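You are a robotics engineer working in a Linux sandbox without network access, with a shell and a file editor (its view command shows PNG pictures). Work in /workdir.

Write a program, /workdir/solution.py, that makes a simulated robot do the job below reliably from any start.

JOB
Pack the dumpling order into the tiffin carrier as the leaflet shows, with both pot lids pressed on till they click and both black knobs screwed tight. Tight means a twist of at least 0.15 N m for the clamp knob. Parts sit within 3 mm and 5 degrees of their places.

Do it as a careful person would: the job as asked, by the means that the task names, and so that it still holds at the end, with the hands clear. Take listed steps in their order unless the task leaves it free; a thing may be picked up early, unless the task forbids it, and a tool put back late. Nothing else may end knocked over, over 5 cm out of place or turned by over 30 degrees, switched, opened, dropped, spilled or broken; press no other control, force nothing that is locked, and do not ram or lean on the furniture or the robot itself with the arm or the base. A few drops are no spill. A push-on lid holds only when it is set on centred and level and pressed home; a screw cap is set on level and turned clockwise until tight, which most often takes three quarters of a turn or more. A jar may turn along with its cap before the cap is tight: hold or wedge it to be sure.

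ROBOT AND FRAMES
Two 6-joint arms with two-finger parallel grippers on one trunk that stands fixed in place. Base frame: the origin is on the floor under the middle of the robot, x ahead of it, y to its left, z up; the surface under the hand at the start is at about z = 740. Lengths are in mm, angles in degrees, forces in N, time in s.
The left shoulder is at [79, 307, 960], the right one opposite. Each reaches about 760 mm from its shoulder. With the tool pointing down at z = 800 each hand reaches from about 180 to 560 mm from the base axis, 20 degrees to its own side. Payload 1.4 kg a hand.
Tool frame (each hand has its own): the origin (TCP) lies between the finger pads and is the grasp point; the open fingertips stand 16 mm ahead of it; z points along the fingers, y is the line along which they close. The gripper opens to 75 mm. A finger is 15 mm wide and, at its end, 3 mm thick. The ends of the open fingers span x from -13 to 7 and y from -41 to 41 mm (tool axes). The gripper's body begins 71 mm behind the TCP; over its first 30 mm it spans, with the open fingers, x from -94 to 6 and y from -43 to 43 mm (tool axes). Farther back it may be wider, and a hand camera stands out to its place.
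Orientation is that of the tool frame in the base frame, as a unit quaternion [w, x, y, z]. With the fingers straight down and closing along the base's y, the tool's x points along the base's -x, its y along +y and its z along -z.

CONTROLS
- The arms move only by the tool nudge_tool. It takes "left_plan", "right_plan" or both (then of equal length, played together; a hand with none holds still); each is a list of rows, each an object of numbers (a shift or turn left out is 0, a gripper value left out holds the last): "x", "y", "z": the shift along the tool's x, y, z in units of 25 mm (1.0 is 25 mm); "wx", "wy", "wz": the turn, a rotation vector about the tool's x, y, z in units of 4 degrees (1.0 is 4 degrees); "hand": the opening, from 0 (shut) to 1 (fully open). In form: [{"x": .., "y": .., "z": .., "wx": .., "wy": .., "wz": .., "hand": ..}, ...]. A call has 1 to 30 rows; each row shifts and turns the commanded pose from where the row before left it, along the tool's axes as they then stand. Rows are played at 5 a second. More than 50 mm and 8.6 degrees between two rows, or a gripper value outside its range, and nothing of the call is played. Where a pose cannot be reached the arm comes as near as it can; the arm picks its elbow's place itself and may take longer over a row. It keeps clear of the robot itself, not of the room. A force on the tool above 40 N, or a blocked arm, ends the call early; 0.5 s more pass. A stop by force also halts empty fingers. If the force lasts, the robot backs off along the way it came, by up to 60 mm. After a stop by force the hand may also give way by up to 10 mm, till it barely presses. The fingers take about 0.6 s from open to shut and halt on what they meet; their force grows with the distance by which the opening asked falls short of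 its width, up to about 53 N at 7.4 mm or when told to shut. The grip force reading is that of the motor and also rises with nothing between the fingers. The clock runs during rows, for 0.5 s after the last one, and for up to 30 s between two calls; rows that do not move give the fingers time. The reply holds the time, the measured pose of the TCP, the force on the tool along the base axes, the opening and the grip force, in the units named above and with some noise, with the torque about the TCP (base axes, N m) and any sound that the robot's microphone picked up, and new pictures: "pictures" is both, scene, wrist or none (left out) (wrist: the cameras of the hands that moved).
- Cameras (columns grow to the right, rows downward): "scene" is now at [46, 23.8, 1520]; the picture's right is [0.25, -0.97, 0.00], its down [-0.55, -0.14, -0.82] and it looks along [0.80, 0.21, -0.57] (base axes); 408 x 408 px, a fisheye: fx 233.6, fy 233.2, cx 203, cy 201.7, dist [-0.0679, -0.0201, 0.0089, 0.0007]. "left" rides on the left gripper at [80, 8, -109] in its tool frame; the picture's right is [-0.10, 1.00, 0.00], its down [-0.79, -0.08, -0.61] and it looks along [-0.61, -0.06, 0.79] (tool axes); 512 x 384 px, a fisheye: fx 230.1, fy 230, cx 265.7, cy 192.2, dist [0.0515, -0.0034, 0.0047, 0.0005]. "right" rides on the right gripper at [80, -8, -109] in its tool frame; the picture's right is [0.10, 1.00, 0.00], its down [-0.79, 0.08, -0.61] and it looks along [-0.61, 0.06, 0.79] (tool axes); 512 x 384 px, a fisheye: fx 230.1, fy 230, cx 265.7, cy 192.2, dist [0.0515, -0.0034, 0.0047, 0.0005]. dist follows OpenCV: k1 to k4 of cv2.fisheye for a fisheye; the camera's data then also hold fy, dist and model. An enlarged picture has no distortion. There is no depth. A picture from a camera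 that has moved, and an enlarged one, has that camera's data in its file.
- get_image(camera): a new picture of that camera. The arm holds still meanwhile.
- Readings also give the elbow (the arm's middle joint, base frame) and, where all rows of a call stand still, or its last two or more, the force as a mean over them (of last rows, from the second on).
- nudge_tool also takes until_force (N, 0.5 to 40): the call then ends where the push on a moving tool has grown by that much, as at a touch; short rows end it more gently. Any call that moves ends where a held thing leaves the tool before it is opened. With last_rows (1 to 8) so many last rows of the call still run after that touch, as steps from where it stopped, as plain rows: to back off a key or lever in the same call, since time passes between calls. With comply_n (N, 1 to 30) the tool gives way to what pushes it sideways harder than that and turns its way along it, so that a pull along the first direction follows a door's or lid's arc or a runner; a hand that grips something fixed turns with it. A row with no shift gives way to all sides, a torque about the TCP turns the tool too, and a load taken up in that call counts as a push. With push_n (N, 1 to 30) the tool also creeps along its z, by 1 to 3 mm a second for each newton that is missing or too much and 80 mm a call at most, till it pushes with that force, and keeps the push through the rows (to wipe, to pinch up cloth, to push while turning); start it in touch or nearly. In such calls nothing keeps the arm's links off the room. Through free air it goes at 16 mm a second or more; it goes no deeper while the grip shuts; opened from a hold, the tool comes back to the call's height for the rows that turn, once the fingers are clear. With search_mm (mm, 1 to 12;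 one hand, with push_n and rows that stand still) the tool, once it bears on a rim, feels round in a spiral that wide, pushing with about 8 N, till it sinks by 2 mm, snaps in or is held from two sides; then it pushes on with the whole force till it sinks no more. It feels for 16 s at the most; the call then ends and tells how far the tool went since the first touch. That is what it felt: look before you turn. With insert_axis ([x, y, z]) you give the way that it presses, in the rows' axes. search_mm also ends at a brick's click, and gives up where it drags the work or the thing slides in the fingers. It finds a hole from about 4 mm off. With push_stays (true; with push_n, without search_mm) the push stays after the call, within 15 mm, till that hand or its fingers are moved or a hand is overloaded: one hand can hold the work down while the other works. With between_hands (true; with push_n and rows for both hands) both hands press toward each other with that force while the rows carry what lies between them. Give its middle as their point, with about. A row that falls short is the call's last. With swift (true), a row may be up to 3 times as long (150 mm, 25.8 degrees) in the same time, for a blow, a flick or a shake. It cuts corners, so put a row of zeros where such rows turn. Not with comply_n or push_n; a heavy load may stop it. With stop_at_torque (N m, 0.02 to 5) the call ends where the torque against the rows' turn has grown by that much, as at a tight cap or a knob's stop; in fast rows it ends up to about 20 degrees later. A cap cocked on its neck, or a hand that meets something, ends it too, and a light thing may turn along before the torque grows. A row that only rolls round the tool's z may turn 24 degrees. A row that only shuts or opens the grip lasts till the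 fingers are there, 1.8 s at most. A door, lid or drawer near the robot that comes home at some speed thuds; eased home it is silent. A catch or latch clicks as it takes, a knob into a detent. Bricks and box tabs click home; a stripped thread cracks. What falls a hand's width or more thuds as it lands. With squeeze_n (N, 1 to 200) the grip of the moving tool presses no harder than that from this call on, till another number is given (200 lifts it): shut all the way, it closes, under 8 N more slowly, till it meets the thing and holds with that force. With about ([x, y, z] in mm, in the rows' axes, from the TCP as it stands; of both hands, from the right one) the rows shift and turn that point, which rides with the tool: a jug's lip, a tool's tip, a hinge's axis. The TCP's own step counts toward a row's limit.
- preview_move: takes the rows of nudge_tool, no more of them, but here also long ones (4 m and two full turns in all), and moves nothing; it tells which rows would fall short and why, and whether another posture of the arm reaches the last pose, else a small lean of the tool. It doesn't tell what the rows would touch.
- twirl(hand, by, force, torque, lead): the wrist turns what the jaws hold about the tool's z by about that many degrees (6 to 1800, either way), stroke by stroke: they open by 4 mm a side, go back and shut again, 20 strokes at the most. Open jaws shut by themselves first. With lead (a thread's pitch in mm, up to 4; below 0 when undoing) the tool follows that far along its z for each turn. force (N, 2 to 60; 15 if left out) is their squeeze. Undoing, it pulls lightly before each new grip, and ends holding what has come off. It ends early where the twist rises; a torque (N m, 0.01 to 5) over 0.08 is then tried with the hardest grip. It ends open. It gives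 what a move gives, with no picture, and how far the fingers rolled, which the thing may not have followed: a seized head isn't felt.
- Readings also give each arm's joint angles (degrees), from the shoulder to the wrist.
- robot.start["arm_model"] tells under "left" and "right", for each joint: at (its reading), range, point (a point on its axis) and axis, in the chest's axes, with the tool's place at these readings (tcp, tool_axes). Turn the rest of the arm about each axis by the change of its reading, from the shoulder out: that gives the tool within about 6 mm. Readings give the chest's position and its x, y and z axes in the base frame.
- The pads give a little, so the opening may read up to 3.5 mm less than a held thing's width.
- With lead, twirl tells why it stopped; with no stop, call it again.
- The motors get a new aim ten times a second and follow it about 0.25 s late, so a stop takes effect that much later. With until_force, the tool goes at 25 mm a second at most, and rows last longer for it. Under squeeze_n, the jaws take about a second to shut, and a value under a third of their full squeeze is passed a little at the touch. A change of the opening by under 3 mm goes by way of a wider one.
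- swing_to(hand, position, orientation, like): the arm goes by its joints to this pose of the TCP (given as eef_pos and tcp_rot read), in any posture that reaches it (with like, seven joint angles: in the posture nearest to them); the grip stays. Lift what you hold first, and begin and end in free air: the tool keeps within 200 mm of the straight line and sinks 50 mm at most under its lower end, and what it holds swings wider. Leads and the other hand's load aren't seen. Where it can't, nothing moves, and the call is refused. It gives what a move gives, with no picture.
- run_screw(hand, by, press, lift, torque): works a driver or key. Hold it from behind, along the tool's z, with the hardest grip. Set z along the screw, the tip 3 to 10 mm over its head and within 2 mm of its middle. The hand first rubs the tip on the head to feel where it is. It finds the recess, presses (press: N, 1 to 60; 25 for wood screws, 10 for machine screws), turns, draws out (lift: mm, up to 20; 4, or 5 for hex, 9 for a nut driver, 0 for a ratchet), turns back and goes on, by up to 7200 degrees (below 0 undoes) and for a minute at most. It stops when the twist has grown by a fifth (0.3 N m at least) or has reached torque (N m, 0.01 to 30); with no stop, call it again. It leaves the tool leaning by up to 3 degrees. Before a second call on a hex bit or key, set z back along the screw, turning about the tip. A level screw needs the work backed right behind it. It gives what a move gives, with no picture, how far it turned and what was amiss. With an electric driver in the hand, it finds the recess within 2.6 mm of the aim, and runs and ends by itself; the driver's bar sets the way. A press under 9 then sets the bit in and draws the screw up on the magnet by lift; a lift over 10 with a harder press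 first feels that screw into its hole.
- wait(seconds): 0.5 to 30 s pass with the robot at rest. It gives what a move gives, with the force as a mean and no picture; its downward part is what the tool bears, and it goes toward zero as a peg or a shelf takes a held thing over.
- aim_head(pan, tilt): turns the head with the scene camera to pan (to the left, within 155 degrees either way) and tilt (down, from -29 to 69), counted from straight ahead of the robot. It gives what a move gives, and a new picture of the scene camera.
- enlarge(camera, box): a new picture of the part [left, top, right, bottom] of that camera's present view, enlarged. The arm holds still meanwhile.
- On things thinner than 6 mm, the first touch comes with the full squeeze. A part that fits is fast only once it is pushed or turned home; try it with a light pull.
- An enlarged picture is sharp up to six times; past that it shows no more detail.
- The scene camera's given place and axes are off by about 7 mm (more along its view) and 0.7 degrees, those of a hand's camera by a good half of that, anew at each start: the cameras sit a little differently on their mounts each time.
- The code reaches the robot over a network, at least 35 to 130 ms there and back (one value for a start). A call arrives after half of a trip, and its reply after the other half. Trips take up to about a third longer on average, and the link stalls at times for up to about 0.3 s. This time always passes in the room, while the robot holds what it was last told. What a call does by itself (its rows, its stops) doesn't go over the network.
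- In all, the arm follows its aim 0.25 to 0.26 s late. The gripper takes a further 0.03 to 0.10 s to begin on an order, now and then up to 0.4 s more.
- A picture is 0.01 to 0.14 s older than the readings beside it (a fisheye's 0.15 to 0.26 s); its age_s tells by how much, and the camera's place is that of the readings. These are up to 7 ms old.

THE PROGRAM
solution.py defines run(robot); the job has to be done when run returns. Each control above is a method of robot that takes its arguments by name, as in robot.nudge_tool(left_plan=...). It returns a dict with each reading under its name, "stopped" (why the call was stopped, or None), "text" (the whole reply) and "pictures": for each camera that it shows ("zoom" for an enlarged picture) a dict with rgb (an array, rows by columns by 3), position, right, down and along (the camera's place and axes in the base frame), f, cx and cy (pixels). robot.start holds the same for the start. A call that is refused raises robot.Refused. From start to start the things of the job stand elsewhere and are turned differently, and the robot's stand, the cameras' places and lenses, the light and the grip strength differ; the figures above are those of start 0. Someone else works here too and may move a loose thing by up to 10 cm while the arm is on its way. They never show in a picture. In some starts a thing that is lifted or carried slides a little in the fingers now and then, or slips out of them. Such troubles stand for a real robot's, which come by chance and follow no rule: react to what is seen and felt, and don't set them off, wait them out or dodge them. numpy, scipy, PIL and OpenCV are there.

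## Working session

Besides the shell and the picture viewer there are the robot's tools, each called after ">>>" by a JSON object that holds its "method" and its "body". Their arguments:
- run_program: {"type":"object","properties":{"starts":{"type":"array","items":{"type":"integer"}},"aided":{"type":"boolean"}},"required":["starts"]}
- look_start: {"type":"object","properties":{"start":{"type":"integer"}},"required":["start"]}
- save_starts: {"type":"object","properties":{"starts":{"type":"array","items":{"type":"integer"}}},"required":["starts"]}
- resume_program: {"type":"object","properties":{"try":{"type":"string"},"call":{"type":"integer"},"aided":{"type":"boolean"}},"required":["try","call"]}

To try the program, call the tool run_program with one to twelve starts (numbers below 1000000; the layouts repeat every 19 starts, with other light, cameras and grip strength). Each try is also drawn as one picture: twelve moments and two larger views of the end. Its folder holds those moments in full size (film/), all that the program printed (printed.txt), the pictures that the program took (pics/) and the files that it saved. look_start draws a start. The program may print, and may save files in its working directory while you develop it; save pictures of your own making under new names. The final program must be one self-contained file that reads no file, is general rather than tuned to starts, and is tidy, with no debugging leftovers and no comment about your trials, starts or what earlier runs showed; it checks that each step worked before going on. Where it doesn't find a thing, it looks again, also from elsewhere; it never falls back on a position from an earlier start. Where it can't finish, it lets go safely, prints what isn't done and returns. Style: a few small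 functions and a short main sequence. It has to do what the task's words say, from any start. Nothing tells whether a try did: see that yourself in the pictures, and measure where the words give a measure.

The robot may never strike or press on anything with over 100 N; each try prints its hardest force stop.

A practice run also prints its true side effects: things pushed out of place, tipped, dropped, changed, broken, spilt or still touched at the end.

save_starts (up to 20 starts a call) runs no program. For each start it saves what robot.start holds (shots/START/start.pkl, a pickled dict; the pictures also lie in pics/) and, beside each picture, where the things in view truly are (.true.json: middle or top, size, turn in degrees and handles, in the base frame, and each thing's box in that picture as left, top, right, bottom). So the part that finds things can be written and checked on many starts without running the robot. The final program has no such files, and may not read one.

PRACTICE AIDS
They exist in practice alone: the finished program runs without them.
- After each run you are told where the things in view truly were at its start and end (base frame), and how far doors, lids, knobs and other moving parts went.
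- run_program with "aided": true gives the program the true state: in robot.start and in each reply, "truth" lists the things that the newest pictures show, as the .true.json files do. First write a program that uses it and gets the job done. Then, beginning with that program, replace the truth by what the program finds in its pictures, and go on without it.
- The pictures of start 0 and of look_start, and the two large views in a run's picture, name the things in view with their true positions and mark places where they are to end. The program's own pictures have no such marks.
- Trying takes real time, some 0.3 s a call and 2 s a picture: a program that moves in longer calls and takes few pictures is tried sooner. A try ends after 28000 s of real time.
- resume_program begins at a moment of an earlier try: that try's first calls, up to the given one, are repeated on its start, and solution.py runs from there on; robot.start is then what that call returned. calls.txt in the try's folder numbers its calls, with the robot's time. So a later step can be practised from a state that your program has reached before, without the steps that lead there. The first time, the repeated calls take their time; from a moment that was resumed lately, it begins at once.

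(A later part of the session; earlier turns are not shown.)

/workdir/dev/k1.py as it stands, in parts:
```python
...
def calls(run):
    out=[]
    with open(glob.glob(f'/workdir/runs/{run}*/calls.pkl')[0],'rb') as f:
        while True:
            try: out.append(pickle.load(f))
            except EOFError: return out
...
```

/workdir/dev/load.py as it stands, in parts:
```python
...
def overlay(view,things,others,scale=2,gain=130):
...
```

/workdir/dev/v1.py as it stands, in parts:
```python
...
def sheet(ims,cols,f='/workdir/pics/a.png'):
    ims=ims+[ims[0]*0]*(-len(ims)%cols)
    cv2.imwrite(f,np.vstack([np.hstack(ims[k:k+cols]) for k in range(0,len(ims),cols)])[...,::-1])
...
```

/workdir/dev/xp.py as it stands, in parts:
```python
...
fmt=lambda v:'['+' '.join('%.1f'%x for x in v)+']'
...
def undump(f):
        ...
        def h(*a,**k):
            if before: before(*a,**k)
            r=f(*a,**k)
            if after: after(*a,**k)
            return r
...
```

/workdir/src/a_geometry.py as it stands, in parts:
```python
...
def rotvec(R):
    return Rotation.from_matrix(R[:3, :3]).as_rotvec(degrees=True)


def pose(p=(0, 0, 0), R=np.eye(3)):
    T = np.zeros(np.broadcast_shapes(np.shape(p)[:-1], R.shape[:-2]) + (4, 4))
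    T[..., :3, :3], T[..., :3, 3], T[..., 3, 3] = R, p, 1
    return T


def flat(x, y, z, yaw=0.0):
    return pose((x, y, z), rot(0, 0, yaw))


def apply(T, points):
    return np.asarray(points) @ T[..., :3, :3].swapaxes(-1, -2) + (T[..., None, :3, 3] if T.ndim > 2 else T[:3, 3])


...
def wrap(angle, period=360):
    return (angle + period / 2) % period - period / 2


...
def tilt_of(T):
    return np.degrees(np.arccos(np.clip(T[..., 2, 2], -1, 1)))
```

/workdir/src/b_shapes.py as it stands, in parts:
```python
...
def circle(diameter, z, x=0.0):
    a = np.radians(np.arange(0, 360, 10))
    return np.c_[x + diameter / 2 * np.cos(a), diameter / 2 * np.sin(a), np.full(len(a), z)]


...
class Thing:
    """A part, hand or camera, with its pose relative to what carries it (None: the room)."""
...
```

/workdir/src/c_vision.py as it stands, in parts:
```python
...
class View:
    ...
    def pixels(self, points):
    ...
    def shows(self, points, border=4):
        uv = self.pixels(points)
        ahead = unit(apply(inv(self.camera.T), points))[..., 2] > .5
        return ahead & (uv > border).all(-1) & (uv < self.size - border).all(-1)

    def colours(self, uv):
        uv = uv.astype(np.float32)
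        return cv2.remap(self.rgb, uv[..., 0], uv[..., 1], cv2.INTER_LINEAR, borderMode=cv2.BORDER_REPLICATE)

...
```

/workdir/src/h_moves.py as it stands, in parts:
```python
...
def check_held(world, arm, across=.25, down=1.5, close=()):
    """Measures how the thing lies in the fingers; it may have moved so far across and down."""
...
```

View /workdir/pics/a.png

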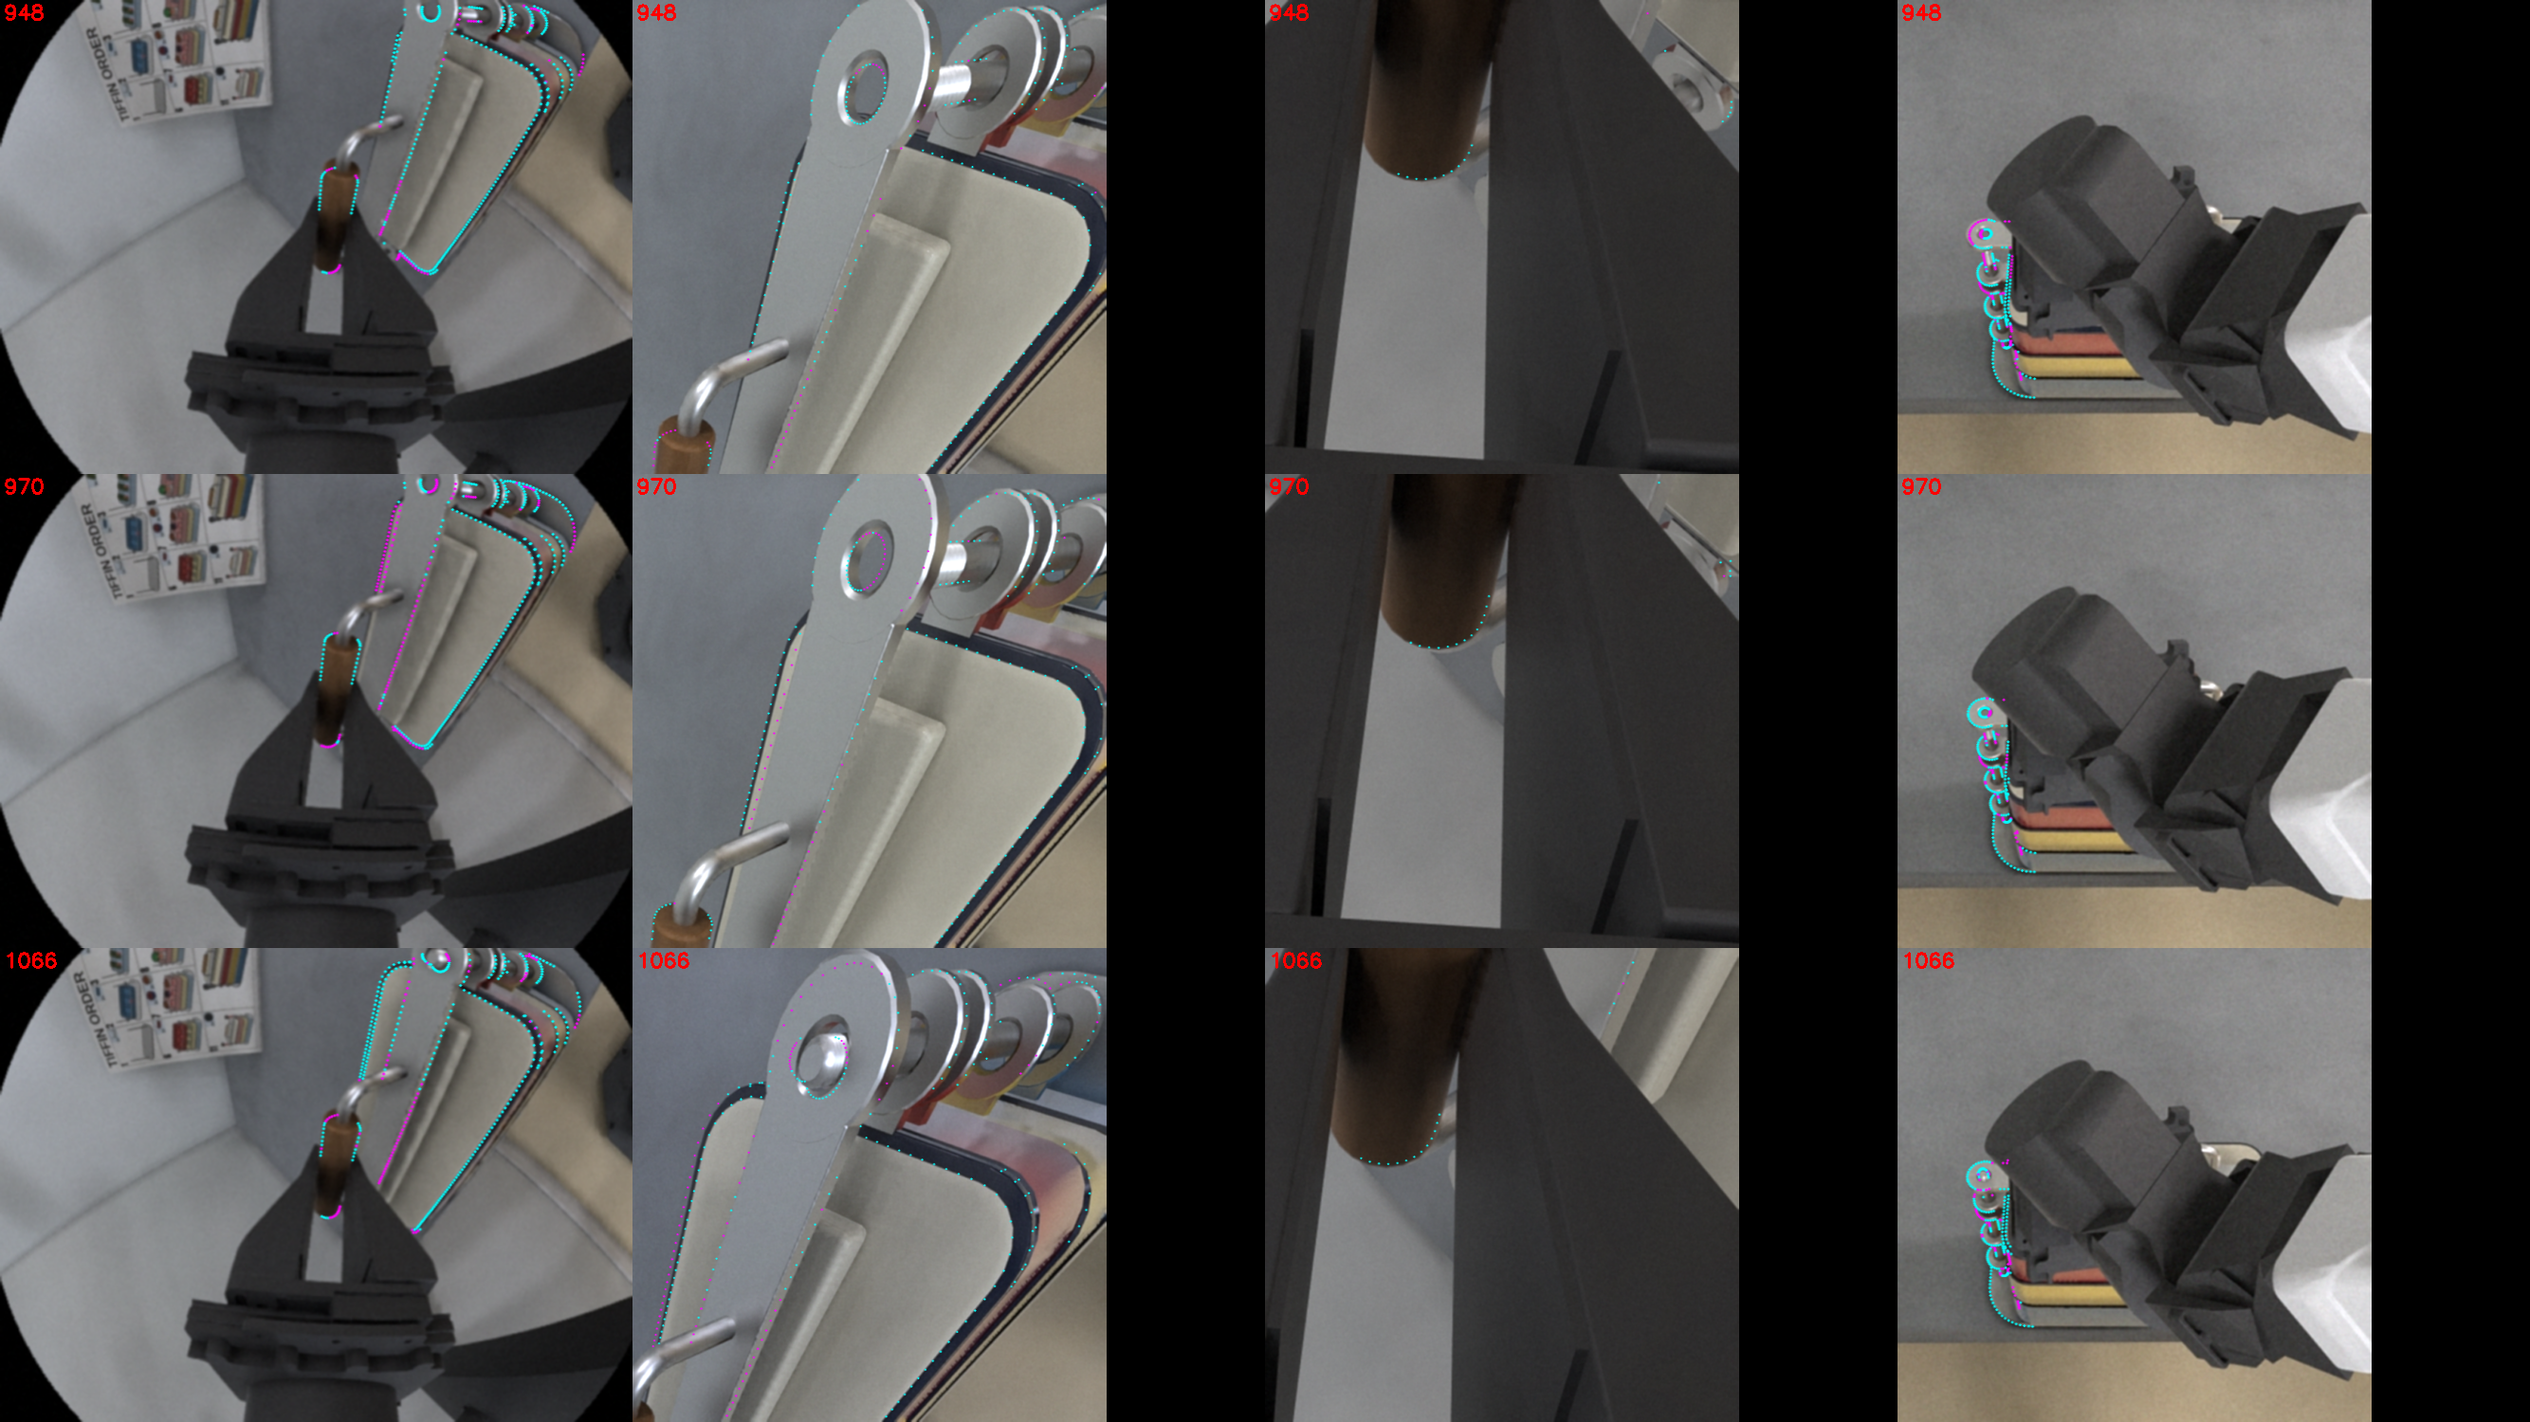

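```bash
cd /workdir/dev; export OMP_NUM_THREADS=1 OPENBLAS_NUM_THREADS=1; cat > u4.py <<'E'
from v1 import *
def hs(kind='handle',tname='carrying handle'):
  for run in sorted(glob.glob('/workdir/runs/02*')):
    fs=sorted(glob.glob(run+'/*check_held.look')); C=None
    for f in fs:
        d=pickle.load(open(f,'rb'))
        if not any(k==kind and h for k,T,h,p in d['things']): continue
        C=C or {n:r for n,_,_,r,_ in calls(os.path.basename(run))}
        n=int(os.path.basename(f)[:4]); T=[t for m in range(n-len(d['views'])+1,n+1) for t in C[m].get('truth') or []]
        yield os.path.basename(run),n,f,{t['name']:t for t in T}
if __name__=='__main__':
  for run,n,f,T in hs():
    views,things,hid,hand=undump(f); h=[t for t in things if t.held][0]; fr=[t for t in things if t.kind=='frame'][0]
    t=T.get('carrying handle'); c=T.get('tin cover'); L=inv(fr.T)@h.T
    print(run,n,len(views),'lean %.0f pitch %.0f'%(np.degrees(np.arcsin(hand.T[2,1])),np.degrees(np.arcsin(hand.T[2,0]))),'est',fmt(apply(L,(0,0,21.6))),fmt(rotvec(L@flat(0,0,0,180*(L[0,0]<0)))),t and [t[k] for k in ('centre','size','yaw','tilt','foot_top_z')],c and [c['centre'],c['yaw']])
E
python3 u4.py | cut -c1-250
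```

```text
023_start7 852 1 lean 38 pitch 0 est [80.9 -290.3 42.8] [1.9 -0.5 -0.4] [[662.0, 81.0, 782.0], [212.0, 20.0, 44.0], -90.0, 2, [759.0, 806.0]] [[375.0, 2.0, 862.0], 90.0]
023_start7 854 1 lean 41 pitch -1 est [-3.1 4.0 191.6] [-0.3 0.9 0.1] [[370.0, 0.0, 933.0], [212.0, 20.0, 44.0], -89.0, 1, [910.0, 955.0]] [[375.0, 2.0, 862.0], 90.0]
023_start7 864 4 lean 40 pitch -0 est [2.1 0.3 176.2] [-0.1 -0.7 0.1] [[375.0, 4.0, 916.0], [212.0, 20.0, 44.0], -89.0, 1, [893.0, 939.0]] [[375.0, 2.0, 862.0], 90.0]
023_start7 870 4 lean 40 pitch -0 est [-0.2 0.3 177.3] [0.3 -0.4 -0.1] [[375.0, 1.0, 917.0], [212.0, 20.0, 44.0], -89.0, 1, [894.0, 940.0]] [[375.0, 2.0, 862.0], 90.0]
023_start7 880 4 lean 40 pitch -1 est [0.1 0.7 177.2] [0.3 -0.1 -0.1] [[375.0, 2.0, 917.0], [212.0, 20.0, 44.0], -90.0, 1, [895.0, 939.0]] [[375.0, 2.0, 862.0], 90.0]
023_start7 886 4 lean 41 pitch -1 est [0.4 -0.9 176.2] [-0.2 0.1 -0.0] [[376.0, 2.0, 916.0], [212.0, 20.0, 44.0], -89.0, 1, [894.0, 938.0]] [[375.0, 2.0, 862.0], 90.0]
023_start7 895 4 lean 40 pitch -1 est [-1.0 1.0 176.0] [0.1 -0.1 -0.1] [[374.0, 1.0, 916.0], [212.0, 20.0, 44.0], -90.0, 1, [894.0, 938.0]] [[375.0, 2.0, 862.0], 90.0]
023_start7 904 4 lean 41 pitch -1 est [-0.1 -0.4 168.9] [0.0 1.6 -0.3] [[376.0, 1.0, 908.0], [212.0, 20.0, 44.0], -90.0, 2, [884.0, 933.0]] [[375.0, 2.0, 862.0], 90.0]
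023_start7 906 1 lean 40 pitch -1 est [-1.0 -1.2 182.2] [0.5 0.8 -0.0] [[376.0, 1.0, 923.0], [212.0, 20.0, 44.0], -90.0, 2, [898.0, 947.0]] [[375.0, 2.0, 862.0], 90.0]
023_start7 916 4 lean 41 pitch -0 est [-0.0 1.2 178.1] [0.1 0.8 -0.5] [[374.0, 1.0, 918.0], [212.0, 20.0, 44.0], -90.0, 1, [894.0, 941.0]] [[375.0, 2.0, 862.0], 90.0]
023_start7 926 4 lean 41 pitch 1 est [0.2 0.1 176.4] [0.0 -0.2 -0.0] [[375.0, 2.0, 916.0], [212.0, 20.0, 44.0], -89.0, 1, [893.0, 938.0]] [[375.0, 2.0, 862.0], 90.0]
023_start7 931 4 lean 40 pitch 1 est [-0.6 0.4 163.8] [1.3 -0.2 -0.1] [[375.0, 1.0, 902.0], [212.0, 20.0, 44.0], -89.0, 1, [879.0, 924.0]] [[375.0, 2.0, 862.0], 90.0]
023_start7 933 1 lean 41 pitch 0 est [-1.6 -0.4 153.4] [0.6 0.7 -0.3] [[375.0, 1.0, 894.0], [212.0, 20.0, 44.0], -89.0, 1, [872.0, 916.0]] [[375.0, 2.0, 862.0], 90.0]
023_start7 935 1 lean 42 pitch 1 est [-1.6 0.0 153.1] [-0.1 0.8 -0.5] [[375.0, 1.0, 894.0], [212.0, 20.0, 44.0], -89.0, 0, [872.0, 915.0]] [[375.0, 2.0, 862.0], 90.0]
024_start16 126 1 lean -53 pitch 8 est [66.6 -107.1 110.6] [3.4 -1.2 5.1] None None
024_start16 128 1 lean -55 pitch 8 est [-249.2 30.5 72.9] [0.8 -1.4 -18.0] None None
026_start0 716 1 lean -54 pitch 1 est [-66.6 -289.1 38.1] [2.5 0.9 1.7] [[706.0, -61.0, 775.0], [212.0, 20.0, 44.0], -87.0, 3, [751.0, 800.0]] [[417.0, 0.0, 862.0], -89.0]
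026_start0 718 1 lean -56 pitch -1 est [0.3 -1.4 190.4] [-0.2 -1.0 0.0] [[419.0, 1.0, 930.0], [212.0, 20.0, 44.0], -89.0, 2, [906.0, 955.0]] [[417.0, 0.0, 862.0], -89.0]
026_start0 724 4 lean -56 pitch -0 est [-0.5 0.6 177.9] [-0.2 -0.8 1.0] [[418.0, 1.0, 917.0], [212.0, 20.0, 44.0], -89.0, 1, [895.0, 940.0]] [[417.0, 0.0, 862.0], -89.0]
026_start0 732 4 lean -56 pitch 1 est [0.6 0.5 175.5] [0.3 -0.2 0.5] [[418.0, 2.0, 915.0], [212.0, 20.0, 44.0], -90.0, 2, [892.0, 938.0]] [[417.0, 0.0, 862.0], -89.0]
026_start0 737 4 lean -56 pitch 1 est [-0.8 0.0 177.4] [-0.0 -0.2 -0.0] [[418.0, 1.0, 917.0], [212.0, 20.0, 44.0], -90.0, 1, [894.0, 940.0]] [[417.0, 0.0, 862.0], -89.0]
026_start0 742 4 lean -57 pitch 1 est [-0.4 -0.2 172.3] [-0.9 -1.1 0.4] [[419.0, 1.0, 911.0], [212.0, 20.0, 44.0], -90.0, 2, [889.0, 934.0]] [[417.0, 0.0, 862.0], -89.0]
026_start0 744 1 lean -57 pitch 1 est [1.0 -1.5 187.4] [-0.8 -0.2 -0.6] [[419.0, 2.0, 927.0], [212.0, 20.0, 44.0], -90.0, 2, [905.0, 950.0]] [[417.0, 0.0, 862.0], -89.0]
026_start0 750 4 lean -56 pitch 1 est [0.1 1.6 178.8] [0.2 -0.8 1.2] [[417.0, 2.0, 918.0], [212.0, 20.0, 44.0], -89.0, 3, [896.0, 941.0]] [[417.0, 0.0, 862.0], -89.0]
026_start0 758 4 lean -56 pitch 1 est [0.4 -1.2 177.9] [0.0 -0.1 -0.3] [[419.0, 2.0, 918.0], [212.0, 20.0, 44.0], -90.0, 2, [894.0, 941.0]] [[417.0, 0.0, 862.0], -89.0]
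026_start0 766 4 lean -56 pitch 2 est [1.1 -0.1 175.8] [-0.0 0.0 0.2] [[418.0, 3.0, 915.0], [212.0, 20.0, 44.0], -90.0, 2, [891.0, 939.0]] [[417.0, 0.0, 862.0], -89.0]
026_start0 774 4 lean -56 pitch 2 est [-1.3 0.9 175.9] [0.4 0.2 -0.1] [[417.0, 0.0, 915.0], [212.0, 20.0, 44.0], -90.0, 3, [891.0, 939.0]] [[417.0, 0.0, 862.0], -89.0]
026_start0 781 4 lean -58 pitch 1 est [2.1 -3.3 173.0] [-1.4 -0.8 -0.6] [[422.0, 4.0, 912.0], [212.0, 20.0, 44.0], -91.0, 1, [890.0, 934.0]] [[417.0, 0.0, 862.0], -89.0]
026_start0 783 1 lean -58 pitch 1 est [3.6 -3.7 186.6] [-1.3 0.3 -1.7] [[421.0, 5.0, 927.0], [212.0, 20.0, 44.0], -90.0, 1, [904.0, 949.0]] [[417.0, 0.0, 862.0], -89.0]
026_start0 791 4 lean -57 pitch 1 est [0.8 1.1 177.6] [0.0 -0.9 1.6] [[417.0, 2.0, 917.0], [212.0, 20.0, 44.0], -88.0, 2, [895.0, 940.0]] [[417.0, 0.0, 862.0], -89.0]
026_start0 799 4 lean -57 pitch 2 est [-0.3 -1.3 178.1] [-0.1 0.1 -0.2] [[420.0, 1.0, 918.0], [212.0, 20.0, 44.0], -90.0, 2, [894.0, 941.0]] [[417.0, 0.0, 862.0], -89.0]
026_start0 807 4 lean -57 pitch 1 est [-0.3 0.2 177.5] [-0.1 -0.2 0.4] [[418.0, 1.0, 917.0], [212.0, 20.0, 44.0], -90.0, 2, [894.0, 940.0]] [[417.0, 0.0, 862.0], -89.0]
026_start0 812 4 lean -56 pitch 2 est [-0.9 1.8 161.9] [0.3 0.4 0.1] [[417.0, 0.0, 899.0], [212.0, 20.0, 44.0], -90.0, 3, [875.0, 924.0]] [[417.0, 0.0, 862.0], -89.0]
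027_start21 938 1 lean -46 pitch -9 est [-24.2 -305.3 33.3] [2.5 3.5 -6.1] [[674.0, -33.0, 772.0], [212.0, 20.0, 44.0], -95.0, 3, [747.0, 797.0]] [[369.0, -5.0, 862.0], 90.0]
027_start21 940 1 lean -48 pitch -12 est [2.3 -0.2 193.9] [-0.1 0.9 0.1] [[372.0, -3.0, 934.0], [212.0, 20.0, 44.0], -89.0, 2, [908.0, 960.0]] [[369.0, -5.0, 862.0], 90.0]
027_start21 948 4 lean -48 pitch -13 est [-0.4 -0.6 178.7] [-0.1 1.0 -1.4] [[372.0, -6.0, 918.0], [212.0, 20.0, 44.0], -89.0, 3, [890.0, 946.0]] [[369.0, -5.0, 862.0], 90.0]
027_start21 956 4 lean -48 pitch -14 est [-0.8 -1.1 179.1] [-0.5 -1.7 1.0] [[372.0, -6.0, 919.0], [212.0, 20.0, 44.0], -88.0, 4, [890.0, 949.0]] [[369.0, -5.0, 862.0], 90.0]
027_start21 963 4 lean -48 pitch -12 est [0.4 -1.0 176.3] [-0.6 -1.2 0.8] [[371.0, -5.0, 917.0], [212.0, 20.0, 44.0], -89.0, 3, [890.0, 943.0]] [[369.0, -5.0, 862.0], 90.0]
027_start21 970 4 lean -47 pitch -11 est [-1.1 0.1 176.8] [-0.0 -1.6 1.1] [[370.0, -6.0, 917.0], [212.0, 20.0, 44.0], -89.0, 2, [892.0, 942.0]] [[369.0, -5.0, 862.0], 90.0]
027_start21 981 4 lean -47 pitch -10 est [1.5 1.7 160.2] [1.2 3.9 -2.2] [[370.0, -4.0, 901.0], [212.0, 20.0, 44.0], -90.0, 2, [878.0, 924.0]] [[369.0, -5.0, 862.0], 90.0]
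027_start21 983 1 lean -46 pitch -10 est [4.0 2.4 176.5] [1.7 4.5 -2.2] [[370.0, -1.0, 916.0], [212.0, 20.0, 44.0], -90.0, 3, [893.0, 940.0]] [[369.0, -5.0, 862.0], 90.0]
027_start21 991 4 lean -48 pitch -14 est [0.0 -3.4 180.0] [-0.6 -0.9 -0.0] [[375.0, -5.0, 920.0], [212.0, 20.0, 44.0], -88.0, 5, [890.0, 951.0]] [[369.0, -5.0, 862.0], 90.0]
027_start21 999 4 lean -48 pitch -13 est [-1.9 0.0 177.3] [-0.5 1.2 -0.7] [[372.0, -7.0, 918.0], [212.0, 20.0, 44.0], -88.0, 3, [890.0, 945.0]] [[369.0, -5.0, 862.0], 90.0]
027_start21 1007 4 lean -48 pitch -14 est [-0.3 -1.3 178.2] [-0.1 -1.4 0.4] [[372.0, -5.0, 919.0], [212.0, 20.0, 44.0], -89.0, 4, [890.0, 947.0]] [[369.0, -5.0, 862.0], 90.0]
027_start21 1015 4 lean -48 pitch -13 est [0.9 0.3 175.8] [0.1 -0.2 -0.1] [[371.0, -4.0, 917.0], [212.0, 20.0, 44.0], -89.0, 3, [890.0, 943.0]] [[369.0, -5.0, 862.0], 90.0]
027_start21 1026 4 lean -48 pitch -14 est [-0.7 4.6 173.6] [-0.2 -1.3 -0.2] [[371.0, -5.0, 909.0], [212.0, 20.0, 44.0], -91.0, 3, [884.0, 933.0]] [[369.0, -5.0, 862.0], 90.0]
027_start21 1028 1 lean -48 pitch -14 est [-0.3 0.3 184.3] [-0.3 -0.9 -1.0] [[370.0, -3.0, 924.0], [212.0, 20.0, 44.0], -90.0, 3, [899.0, 949.0]] [[369.0, -5.0, 862.0], 90.0]
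027_start21 1036 4 lean -47 pitch -12 est [0.7 0.5 175.7] [0.7 -0.0 0.7] [[370.0, -3.0, 917.0], [212.0, 20.0, 44.0], -90.0, 3, [894.0, 940.0]] [[369.0, -5.0, 862.0], 90.0]
027_start21 1044 4 lean -48 pitch -12 est [-1.0 -0.2 176.5] [0.7 0.2 0.1] [[371.0, -5.0, 918.0], [212.0, 20.0, 44.0], -90.0, 3, [895.0, 940.0]] [[369.0, -5.0, 862.0], 90.0]
027_start21 1052 4 lean -48 pitch -12 est [-0.8 -0.4 177.6] [-0.5 0.8 -0.3] [[371.0, -5.0, 918.0], [212.0, 20.0, 44.0], -90.0, 2, [895.0, 940.0]] [[369.0, -5.0, 862.0], 90.0]
027_start21 1059 4 lean -48 pitch -13 est [0.2 0.6 176.5] [0.3 -0.7 0.1] [[370.0, -4.0, 918.0], [212.0, 20.0, 44.0], -90.0, 3, [893.0, 942.0]] [[369.0, -5.0, 862.0], 90.0]
027_start21 1066 4 lean -48 pitch -12 est [1.4 -0.3 160.7] [1.0 2.3 -1.9] [[371.0, -5.0, 903.0], [212.0, 20.0, 44.0], -90.0, 3, [880.0, 925.0]] [[369.0, -5.0, 862.0], 90.0]
```

```bash
cd /workdir/dev; export OMP_NUM_THREADS=1 OPENBLAS_NUM_THREADS=1; cat > u5.py <<'E'
from u4 import *
import load
S=[(run,n,f,T) for run,n,f,T in hs() if T.get('tin cover')]
seqs={'023_start7':(852,895),'026_start0':(716,737),'027_start21':(938,970)}
def trial(name,freedom,shape=None,show=False):
    print('##',name); ims=[]
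    for run,(a,b) in seqs.items():
        loc=None; out=[]
        for r,n,f,T in S:
            if r!=run or not a<=n<=b: continue
            views,things,hid,hand=undump(f); h=[t for t in things if t.held][0]; fr=[t for t in things if t.kind=='frame'][0]
            if shape: h.shape=shape
            if loc is None:
                H=h.local; ax=H[:3,0]*np.sign(H[0,0]); P=pose(apply(H,(0,0,BAR)),rot(0,np.degrees(np.arctan2(-ax[2],ax[0])),0)); P0=P; hl=inv(P)@H; loc=P
            pads=Thing('pads',np.eye(4)); pads.parent=hand; pads.local=loc; h.parent=pads; h.local=hl
            free={hand:np.array([1.5,1.5,1.5,.4,.4,.4]),pads:freedom}
            if len(views)>1: free[views[-1].camera]=SCENE_PLAY
            for reach in (5.5,2): sh=fit(views,things,hid,free,reach)
            loc=pads.local; L=inv(fr.T)@h.T; t=T['carrying handle']; c=T['tin cover']; rv=rotvec(L@flat(0,0,0,180*(L[0,0]<0)))
            tp=max(t['foot_top_z'][1]-t['foot_top_z'][0]-44,0)/3.6; d=inv(P0)@loc
            print(run[4:],n,'%.2f'%sh[h][0],fmt(d[:3,3]),fmt(rotvec(d)),'| rot',fmt(rv),'tilt %.1f/%d pitch %.1f'%(tilt_of(L),t['tilt'],tp),'dyaw %.1f'%wrap(rv[2]-(t['yaw']-c['yaw']),180),'err',fmt((apply(h.T,(0,0,21.6))-fr.at-(0,0,122))-(np.array(t['centre'])-c['centre']))) if n>a else 0
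            if show and n==b: ims+=[cv2.resize(overlay(v,things,hid,1.5,170),(650,650)) for v in views[1:]]
    if show: sheet(ims,3)
if __name__=='__main__':
    trial('old',np.array([1.5,.5,1.5,.3,1.5,.5]))
    trial('roll',np.array([1.5,.5,1.5,3,1,.5]),show=True)
E
python3 u5.py
```

```text
## old
start7 854 0.91 [0.5 -0.7 -0.1] [0.4 1.1 -0.1] | rot [-0.2 0.0 0.8] tilt 0.2/1 pitch 0.3 dyaw -0.2 err [-0.1 -0.1 -1.3]
start7 864 0.78 [-1.4 -0.7 -0.7] [0.4 3.1 0.4] | rot [0.1 -2.9 1.9] tilt 2.9/1 pitch 0.6 dyaw 0.9 err [-0.7 -1.2 -0.2]
start7 870 0.81 [-2.2 -0.8 -0.4] [0.5 4.2 0.7] | rot [0.6 -3.6 2.2] tilt 3.7/1 pitch 0.6 dyaw 1.2 err [-0.6 -1.1 -0.5]
start7 880 0.81 [-2.4 -0.9 -0.3] [0.6 4.5 0.9] | rot [0.8 -3.6 2.3] tilt 3.7/1 pitch 0.0 dyaw 2.3 err [-1.0 -2.0 -1.0]
start7 886 0.80 [-2.8 -0.8 -0.3] [0.7 5.1 0.9] | rot [0.2 -3.9 2.7] tilt 3.9/1 pitch 0.0 dyaw 1.7 err [-0.4 -1.8 -0.6]
start7 895 0.80 [-2.6 -0.9 -0.2] [0.7 4.8 0.9] | rot [0.7 -3.8 2.4] tilt 3.9/1 pitch 0.0 dyaw 2.4 err [-0.4 -2.1 -0.8]
start0 718 0.80 [0.0 1.2 0.4] [-0.3 0.5 -0.0] | rot [0.0 -1.1 -0.2] tilt 1.1/2 pitch 1.4 dyaw -0.2 err [-0.6 -0.6 -0.8]
start0 724 0.78 [0.8 1.3 -0.9] [-0.4 -1.0 0.0] | rot [0.1 -0.9 0.5] tilt 0.9/1 pitch 0.3 dyaw 0.5 err [-1.6 -1.3 -0.6]
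start0 732 0.74 [0.8 1.3 -0.9] [-0.4 -1.1 0.0] | rot [0.8 -0.3 0.0] tilt 0.8/2 pitch 0.6 dyaw 1.0 err [-1.5 -1.3 -0.7]
start0 737 0.74 [0.8 1.3 -0.9] [-0.5 -1.1 0.1] | rot [0.4 -0.3 -0.5] tilt 0.5/1 pitch 0.6 dyaw 0.5 err [-1.1 -1.7 -0.8]
start21 940 0.84 [-0.1 0.6 -1.9] [-0.2 2.0 -1.6] | rot [0.0 2.4 -0.7] tilt 2.4/2 pitch 2.2 dyaw -1.7 err [-2.9 0.1 -0.2]
start21 948 0.69 [-0.4 0.0 -1.8] [-0.1 2.0 -1.1] | rot [-0.0 1.1 -1.5] tilt 1.1/3 pitch 3.3 dyaw -2.5 err [-2.5 0.6 0.6]
start21 956 0.70 [0.6 0.1 -1.7] [0.2 0.1 -0.5] | rot [-0.2 -1.5 1.0] tilt 1.5/4 pitch 4.2 dyaw -1.0 err [-1.9 0.2 -0.1]
start21 963 0.63 [-0.2 0.1 -1.8] [0.3 1.7 -0.9] | rot [-0.3 1.5 -0.8] tilt 1.5/3 pitch 2.5 dyaw -1.8 err [-2.5 0.3 0.3]
start21 970 0.60 [-0.2 0.2 -1.7] [0.3 1.6 -0.9] | rot [1.2 2.4 -1.4] tilt 2.6/2 pitch 1.7 dyaw -2.4 err [-1.6 0.6 -0.3]
## roll
start7 854 0.91 [0.4 -0.7 0.1] [0.7 0.9 -0.0] | rot [0.0 0.1 0.7] tilt 0.1/1 pitch 0.3 dyaw -0.3 err [-0.0 -0.2 -1.4]
start7 864 0.77 [-1.1 -0.6 -0.8] [0.4 2.6 0.3] | rot [0.1 -2.4 1.7] tilt 2.4/1 pitch 0.6 dyaw 0.7 err [-0.8 -1.0 -0.1]
start7 870 0.80 [-1.8 -0.7 -0.5] [0.5 3.5 0.6] | rot [0.6 -3.0 1.9] tilt 3.0/1 pitch 0.6 dyaw 0.9 err [-0.7 -0.8 -0.3]
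start7 880 0.81 [-2.3 -0.8 -0.3] [0.7 4.2 0.8] | rot [0.9 -3.3 2.1] tilt 3.5/1 pitch 0.0 dyaw 2.1 err [-1.0 -1.9 -0.9]
start7 886 0.80 [-2.7 -0.7 -0.3] [0.7 5.0 0.9] | rot [0.3 -3.8 2.7] tilt 3.8/1 pitch 0.0 dyaw 1.7 err [-0.4 -1.8 -0.6]
start7 895 0.81 [-2.7 -0.8 -0.2] [0.9 4.9 1.0] | rot [0.9 -3.9 2.4] tilt 4.0/1 pitch 0.0 dyaw 2.4 err [-0.4 -2.1 -0.8]
start0 718 0.81 [-0.0 1.2 0.6] [-1.1 0.5 -0.3] | rot [0.8 -0.9 -0.1] tilt 1.3/2 pitch 1.4 dyaw -0.1 err [-0.7 -0.5 -1.0]
start0 724 0.78 [0.6 1.3 -0.7] [-0.8 -0.8 -0.1] | rot [0.5 -0.7 0.4] tilt 0.9/1 pitch 0.3 dyaw 0.4 err [-1.5 -1.2 -0.6]
start0 732 0.74 [0.7 1.3 -0.8] [-0.8 -1.0 -0.0] | rot [1.1 -0.2 0.0] tilt 1.1/2 pitch 0.6 dyaw 1.0 err [-1.5 -1.2 -0.7]
start0 737 0.74 [0.8 1.2 -0.9] [-0.7 -1.1 0.0] | rot [0.6 -0.3 -0.5] tilt 0.7/1 pitch 0.6 dyaw 0.5 err [-1.1 -1.6 -0.8]
start21 940 0.87 [-0.2 0.4 -1.0] [-1.2 1.1 -1.3] | rot [0.9 1.6 -0.2] tilt 1.8/2 pitch 2.2 dyaw -1.2 err [-2.4 0.4 -0.7]
start21 948 0.69 [-0.1 0.2 -1.9] [1.0 1.6 -0.8] | rot [-1.0 0.6 -1.2] tilt 1.2/3 pitch 3.3 dyaw -2.2 err [-2.4 0.5 0.2]
start21 956 0.68 [0.8 0.1 -1.8] [0.8 0.0 -0.4] | rot [-0.8 -1.6 1.0] tilt 1.8/4 pitch 4.2 dyaw -1.0 err [-1.8 0.2 -0.1]
start21 963 0.62 [0.6 0.0 -0.6] [1.8 -1.2 0.1] | rot [-1.8 -1.1 0.7] tilt 2.1/3 pitch 2.5 dyaw -0.3 err [-1.2 0.4 -0.7]
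start21 970 0.52 [1.3 0.1 -0.1] [0.8 -3.0 0.4] | rot [-0.2 -1.6 1.1] tilt 1.6/2 pitch 1.7 dyaw 0.1 err [-1.3 -0.1 -0.1]
```

View /workdir/pics/a.png

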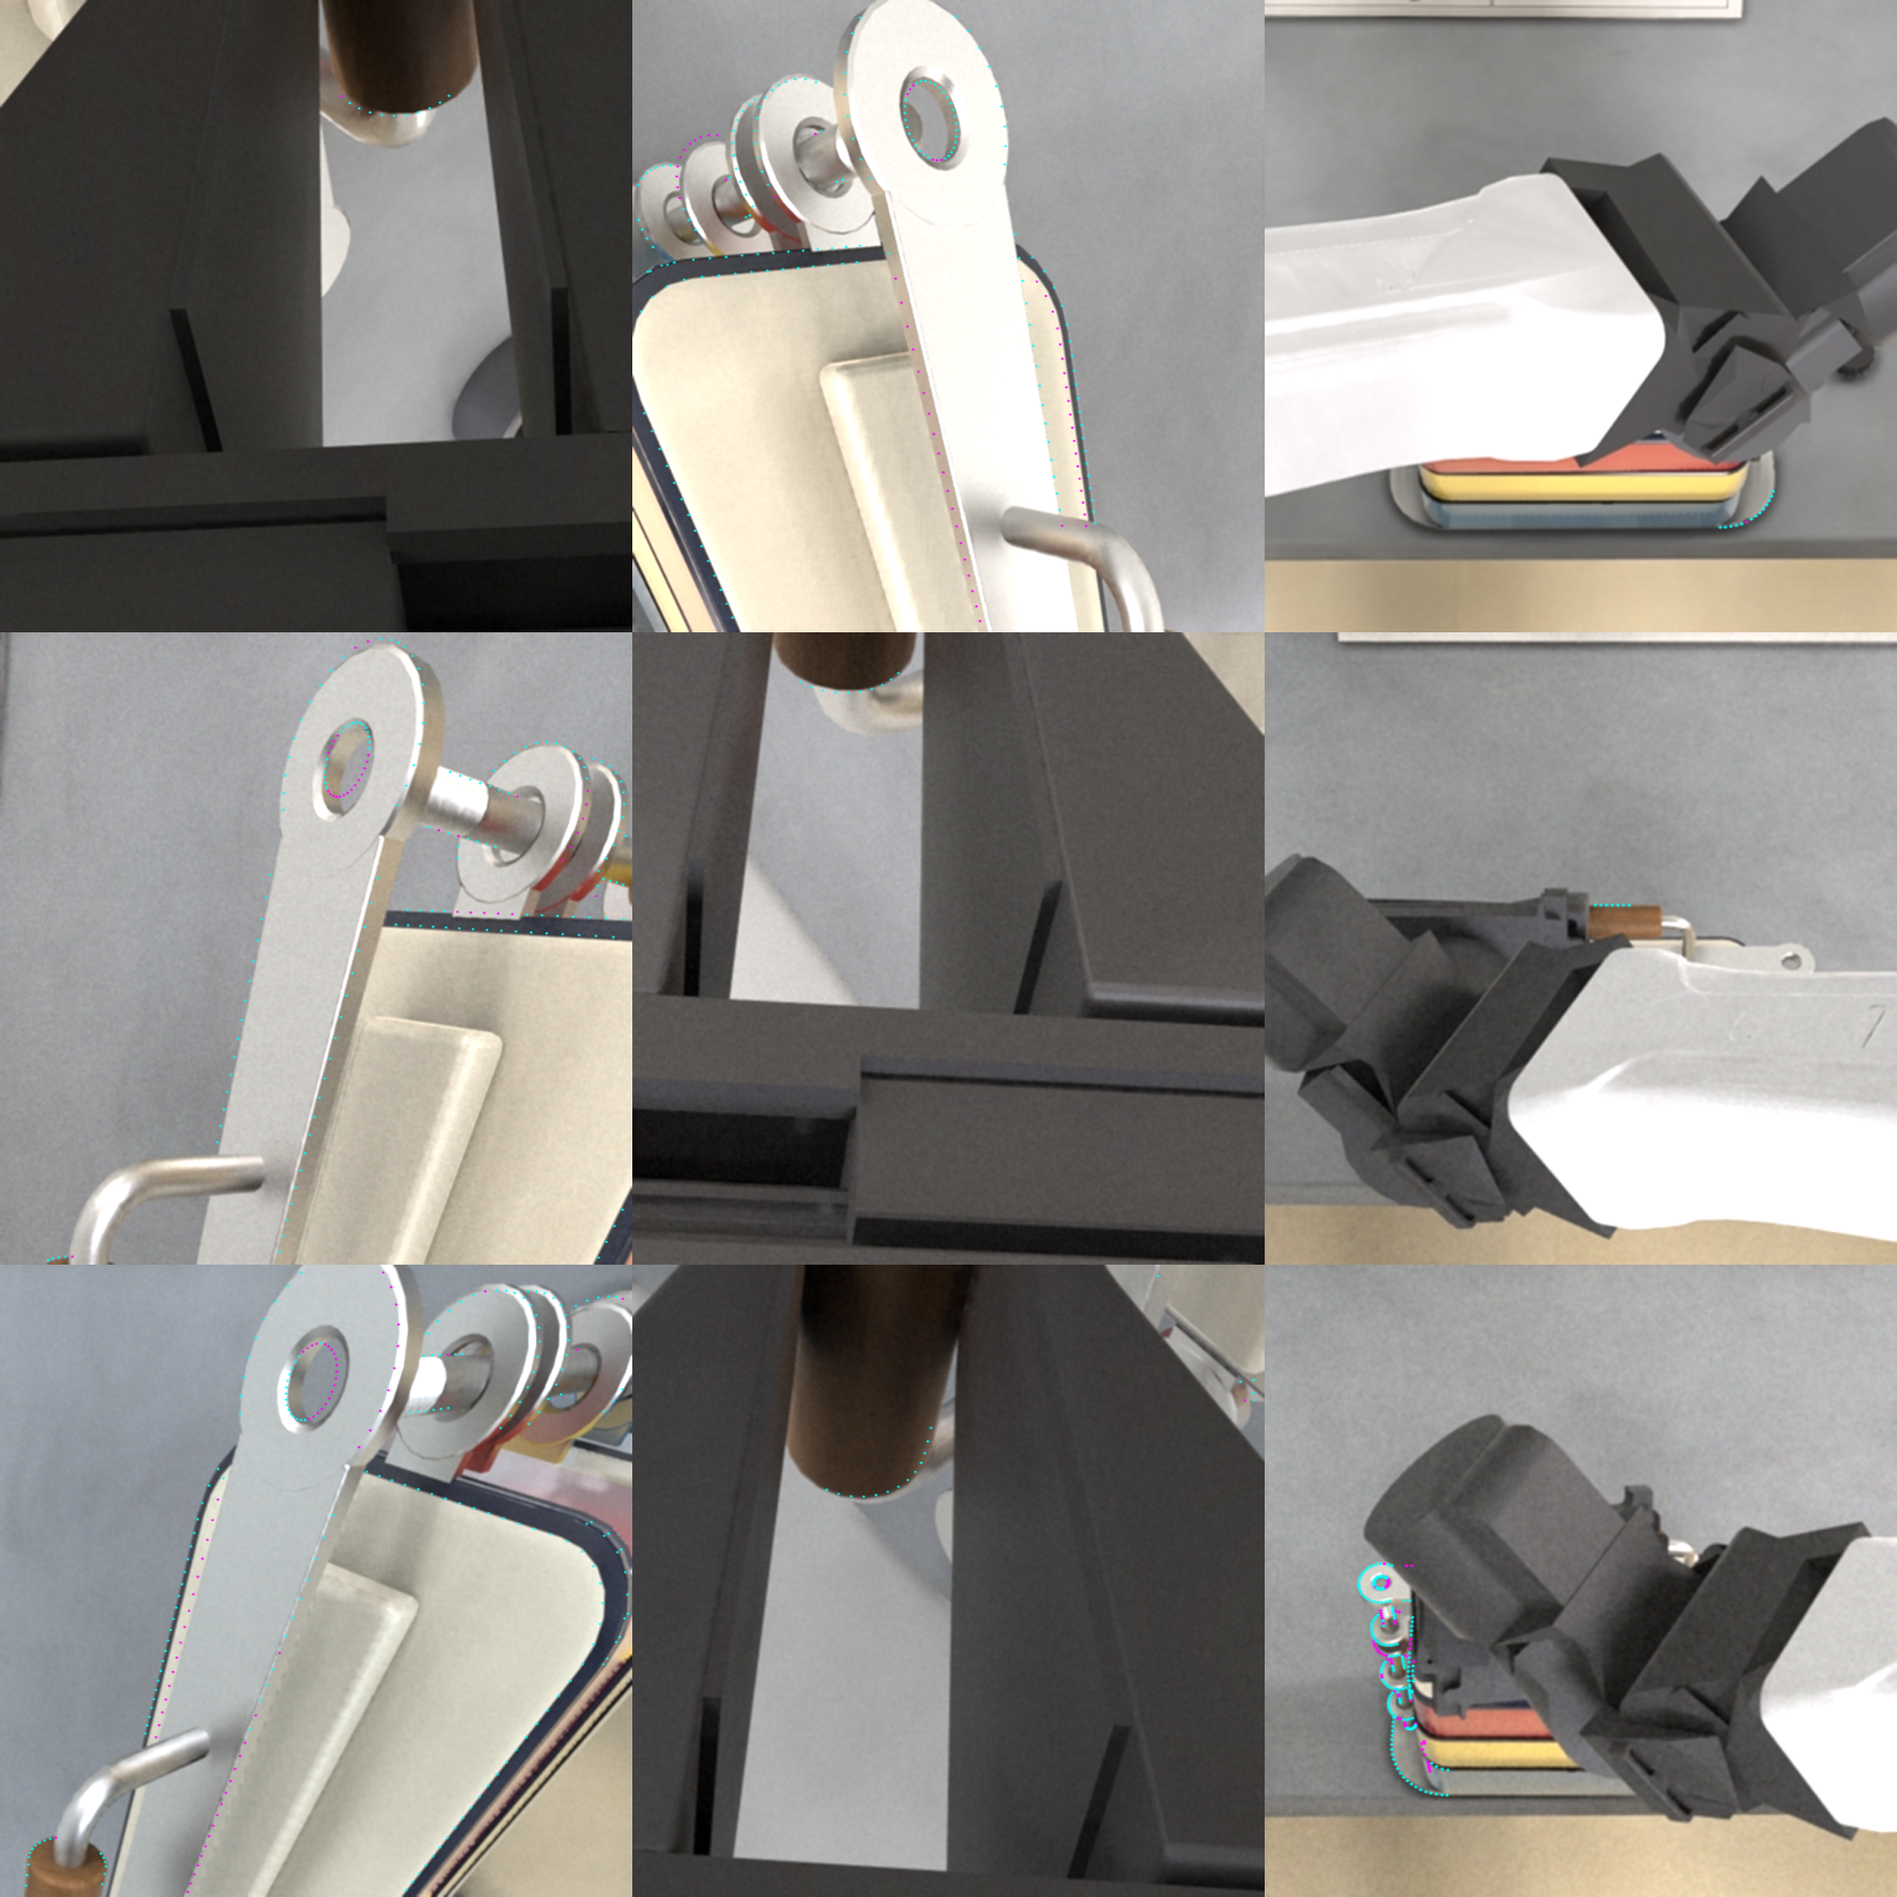

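```bash
cd /workdir/dev; export OMP_NUM_THREADS=1 OPENBLAS_NUM_THREADS=1; ls ../runs/027_start21/1[01]*.look | xargs -n1 basename | tr '\n' ' '; cat > u6.py <<'E'
from v1 import *
def rect(v,T,xs,ys,plane,k=10):
    U,V=np.meshgrid(np.arange(*xs,1/k),np.arange(*ys,1/k)); P=apply(T,plane(U,V)); im=np.clip(255*(v.colours(v.pixels(P))*.55)**.9,0,255).astype(np.uint8)*v.shows(P,0)[...,None]
    im=np.ascontiguousarray(im)
    for x in range(int(np.ceil(xs[0]/5)*5),xs[1],5):
        for y in range(int(np.ceil(ys[0]/5)*5),ys[1],5): cv2.circle(im,(int((x-xs[0])*k),int((y-ys[0])*k)),2 if x%10 or y%10 else 3,(255,0,0),-1)
    return im
if __name__=='__main__':
  ims=[]
  for run,n in [a.split(':') for a in sys.argv[1:]]:
    views,things,hid,hand=undump(glob.glob(f'/workdir/runs/{run}/{int(n):04d}*.look')[0]); h=[t for t in things if t.kind=='handle'][0]
    eye=apply(inv(h.T),views[0].camera.at); T=h.T@flat(0,0,0,180*(eye[0]<0)); print(n,fmt(apply(inv(T),views[0].camera.at)),len(views))
    v=max([v for v in views if v.camera.parent],key=lambda v:v.f[0]*v.shows(apply(T,[(80,0,5)]))[0])
    ims.append(rect(v,T,(30,115),(-20,20),lambda U,V:np.dstack([U,V,U*0+5])))
  sheet(ims,2)
E
python3 u6.py 027_start21:929 027_start21:932 027_start21:1072 027_start21:1066 023_start7:895 026_start0:737
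```

```text
1007_align_check_held.look 1015_align_check_held.look 1026_thread_check_held.look 1028_align_check_held.look 1036_align_check_held.look 1044_align_check_held.look 1052_align_check_held.look 1059_align_check_held.look 1066_thread_check_held.look 1072_ih2_is_home.look 1074_reach_for_see.look 1079_reach_for_see.look 1083_pick_up_check_held.look 1085_align_check_held.look 1092_align_check_held.look 1098_align_check_held.look 1104_thread_check_held.look 1106_align_check_held.look 1110_align_check_held.look 1115_align_check_held.look 1121_thread_check_held.look 1127_ih2_is_home.look 1130_reach_for_see.look 1133_reach_for_see.look 1137_pick_up_check_held.look 1139_align_check_held.look 1145_align_check_held.look 1152_align_check_held.look 1156_thread_check_held.look 1162_ih2_is_home.look 1166_reach_for_see.look 1169_reach_for_see.look 1175_reach_for_see.look 1177_reach_for_see.look 1186_reach_for_see.look 1189_reach_for_see.look 1195_reach_for_see.look 1197_reach_for_see.look 929 [111.8 -81.8 125.3] 1
932 [111.0 -79.9 120.4] 1
1072 [128.9 -74.1 125.7] 3
1066 [115.2 -51.2 94.1] 4
895 [78.5 69.7 127.0] 4
737 [73.3 -94.6 107.1] 4
```

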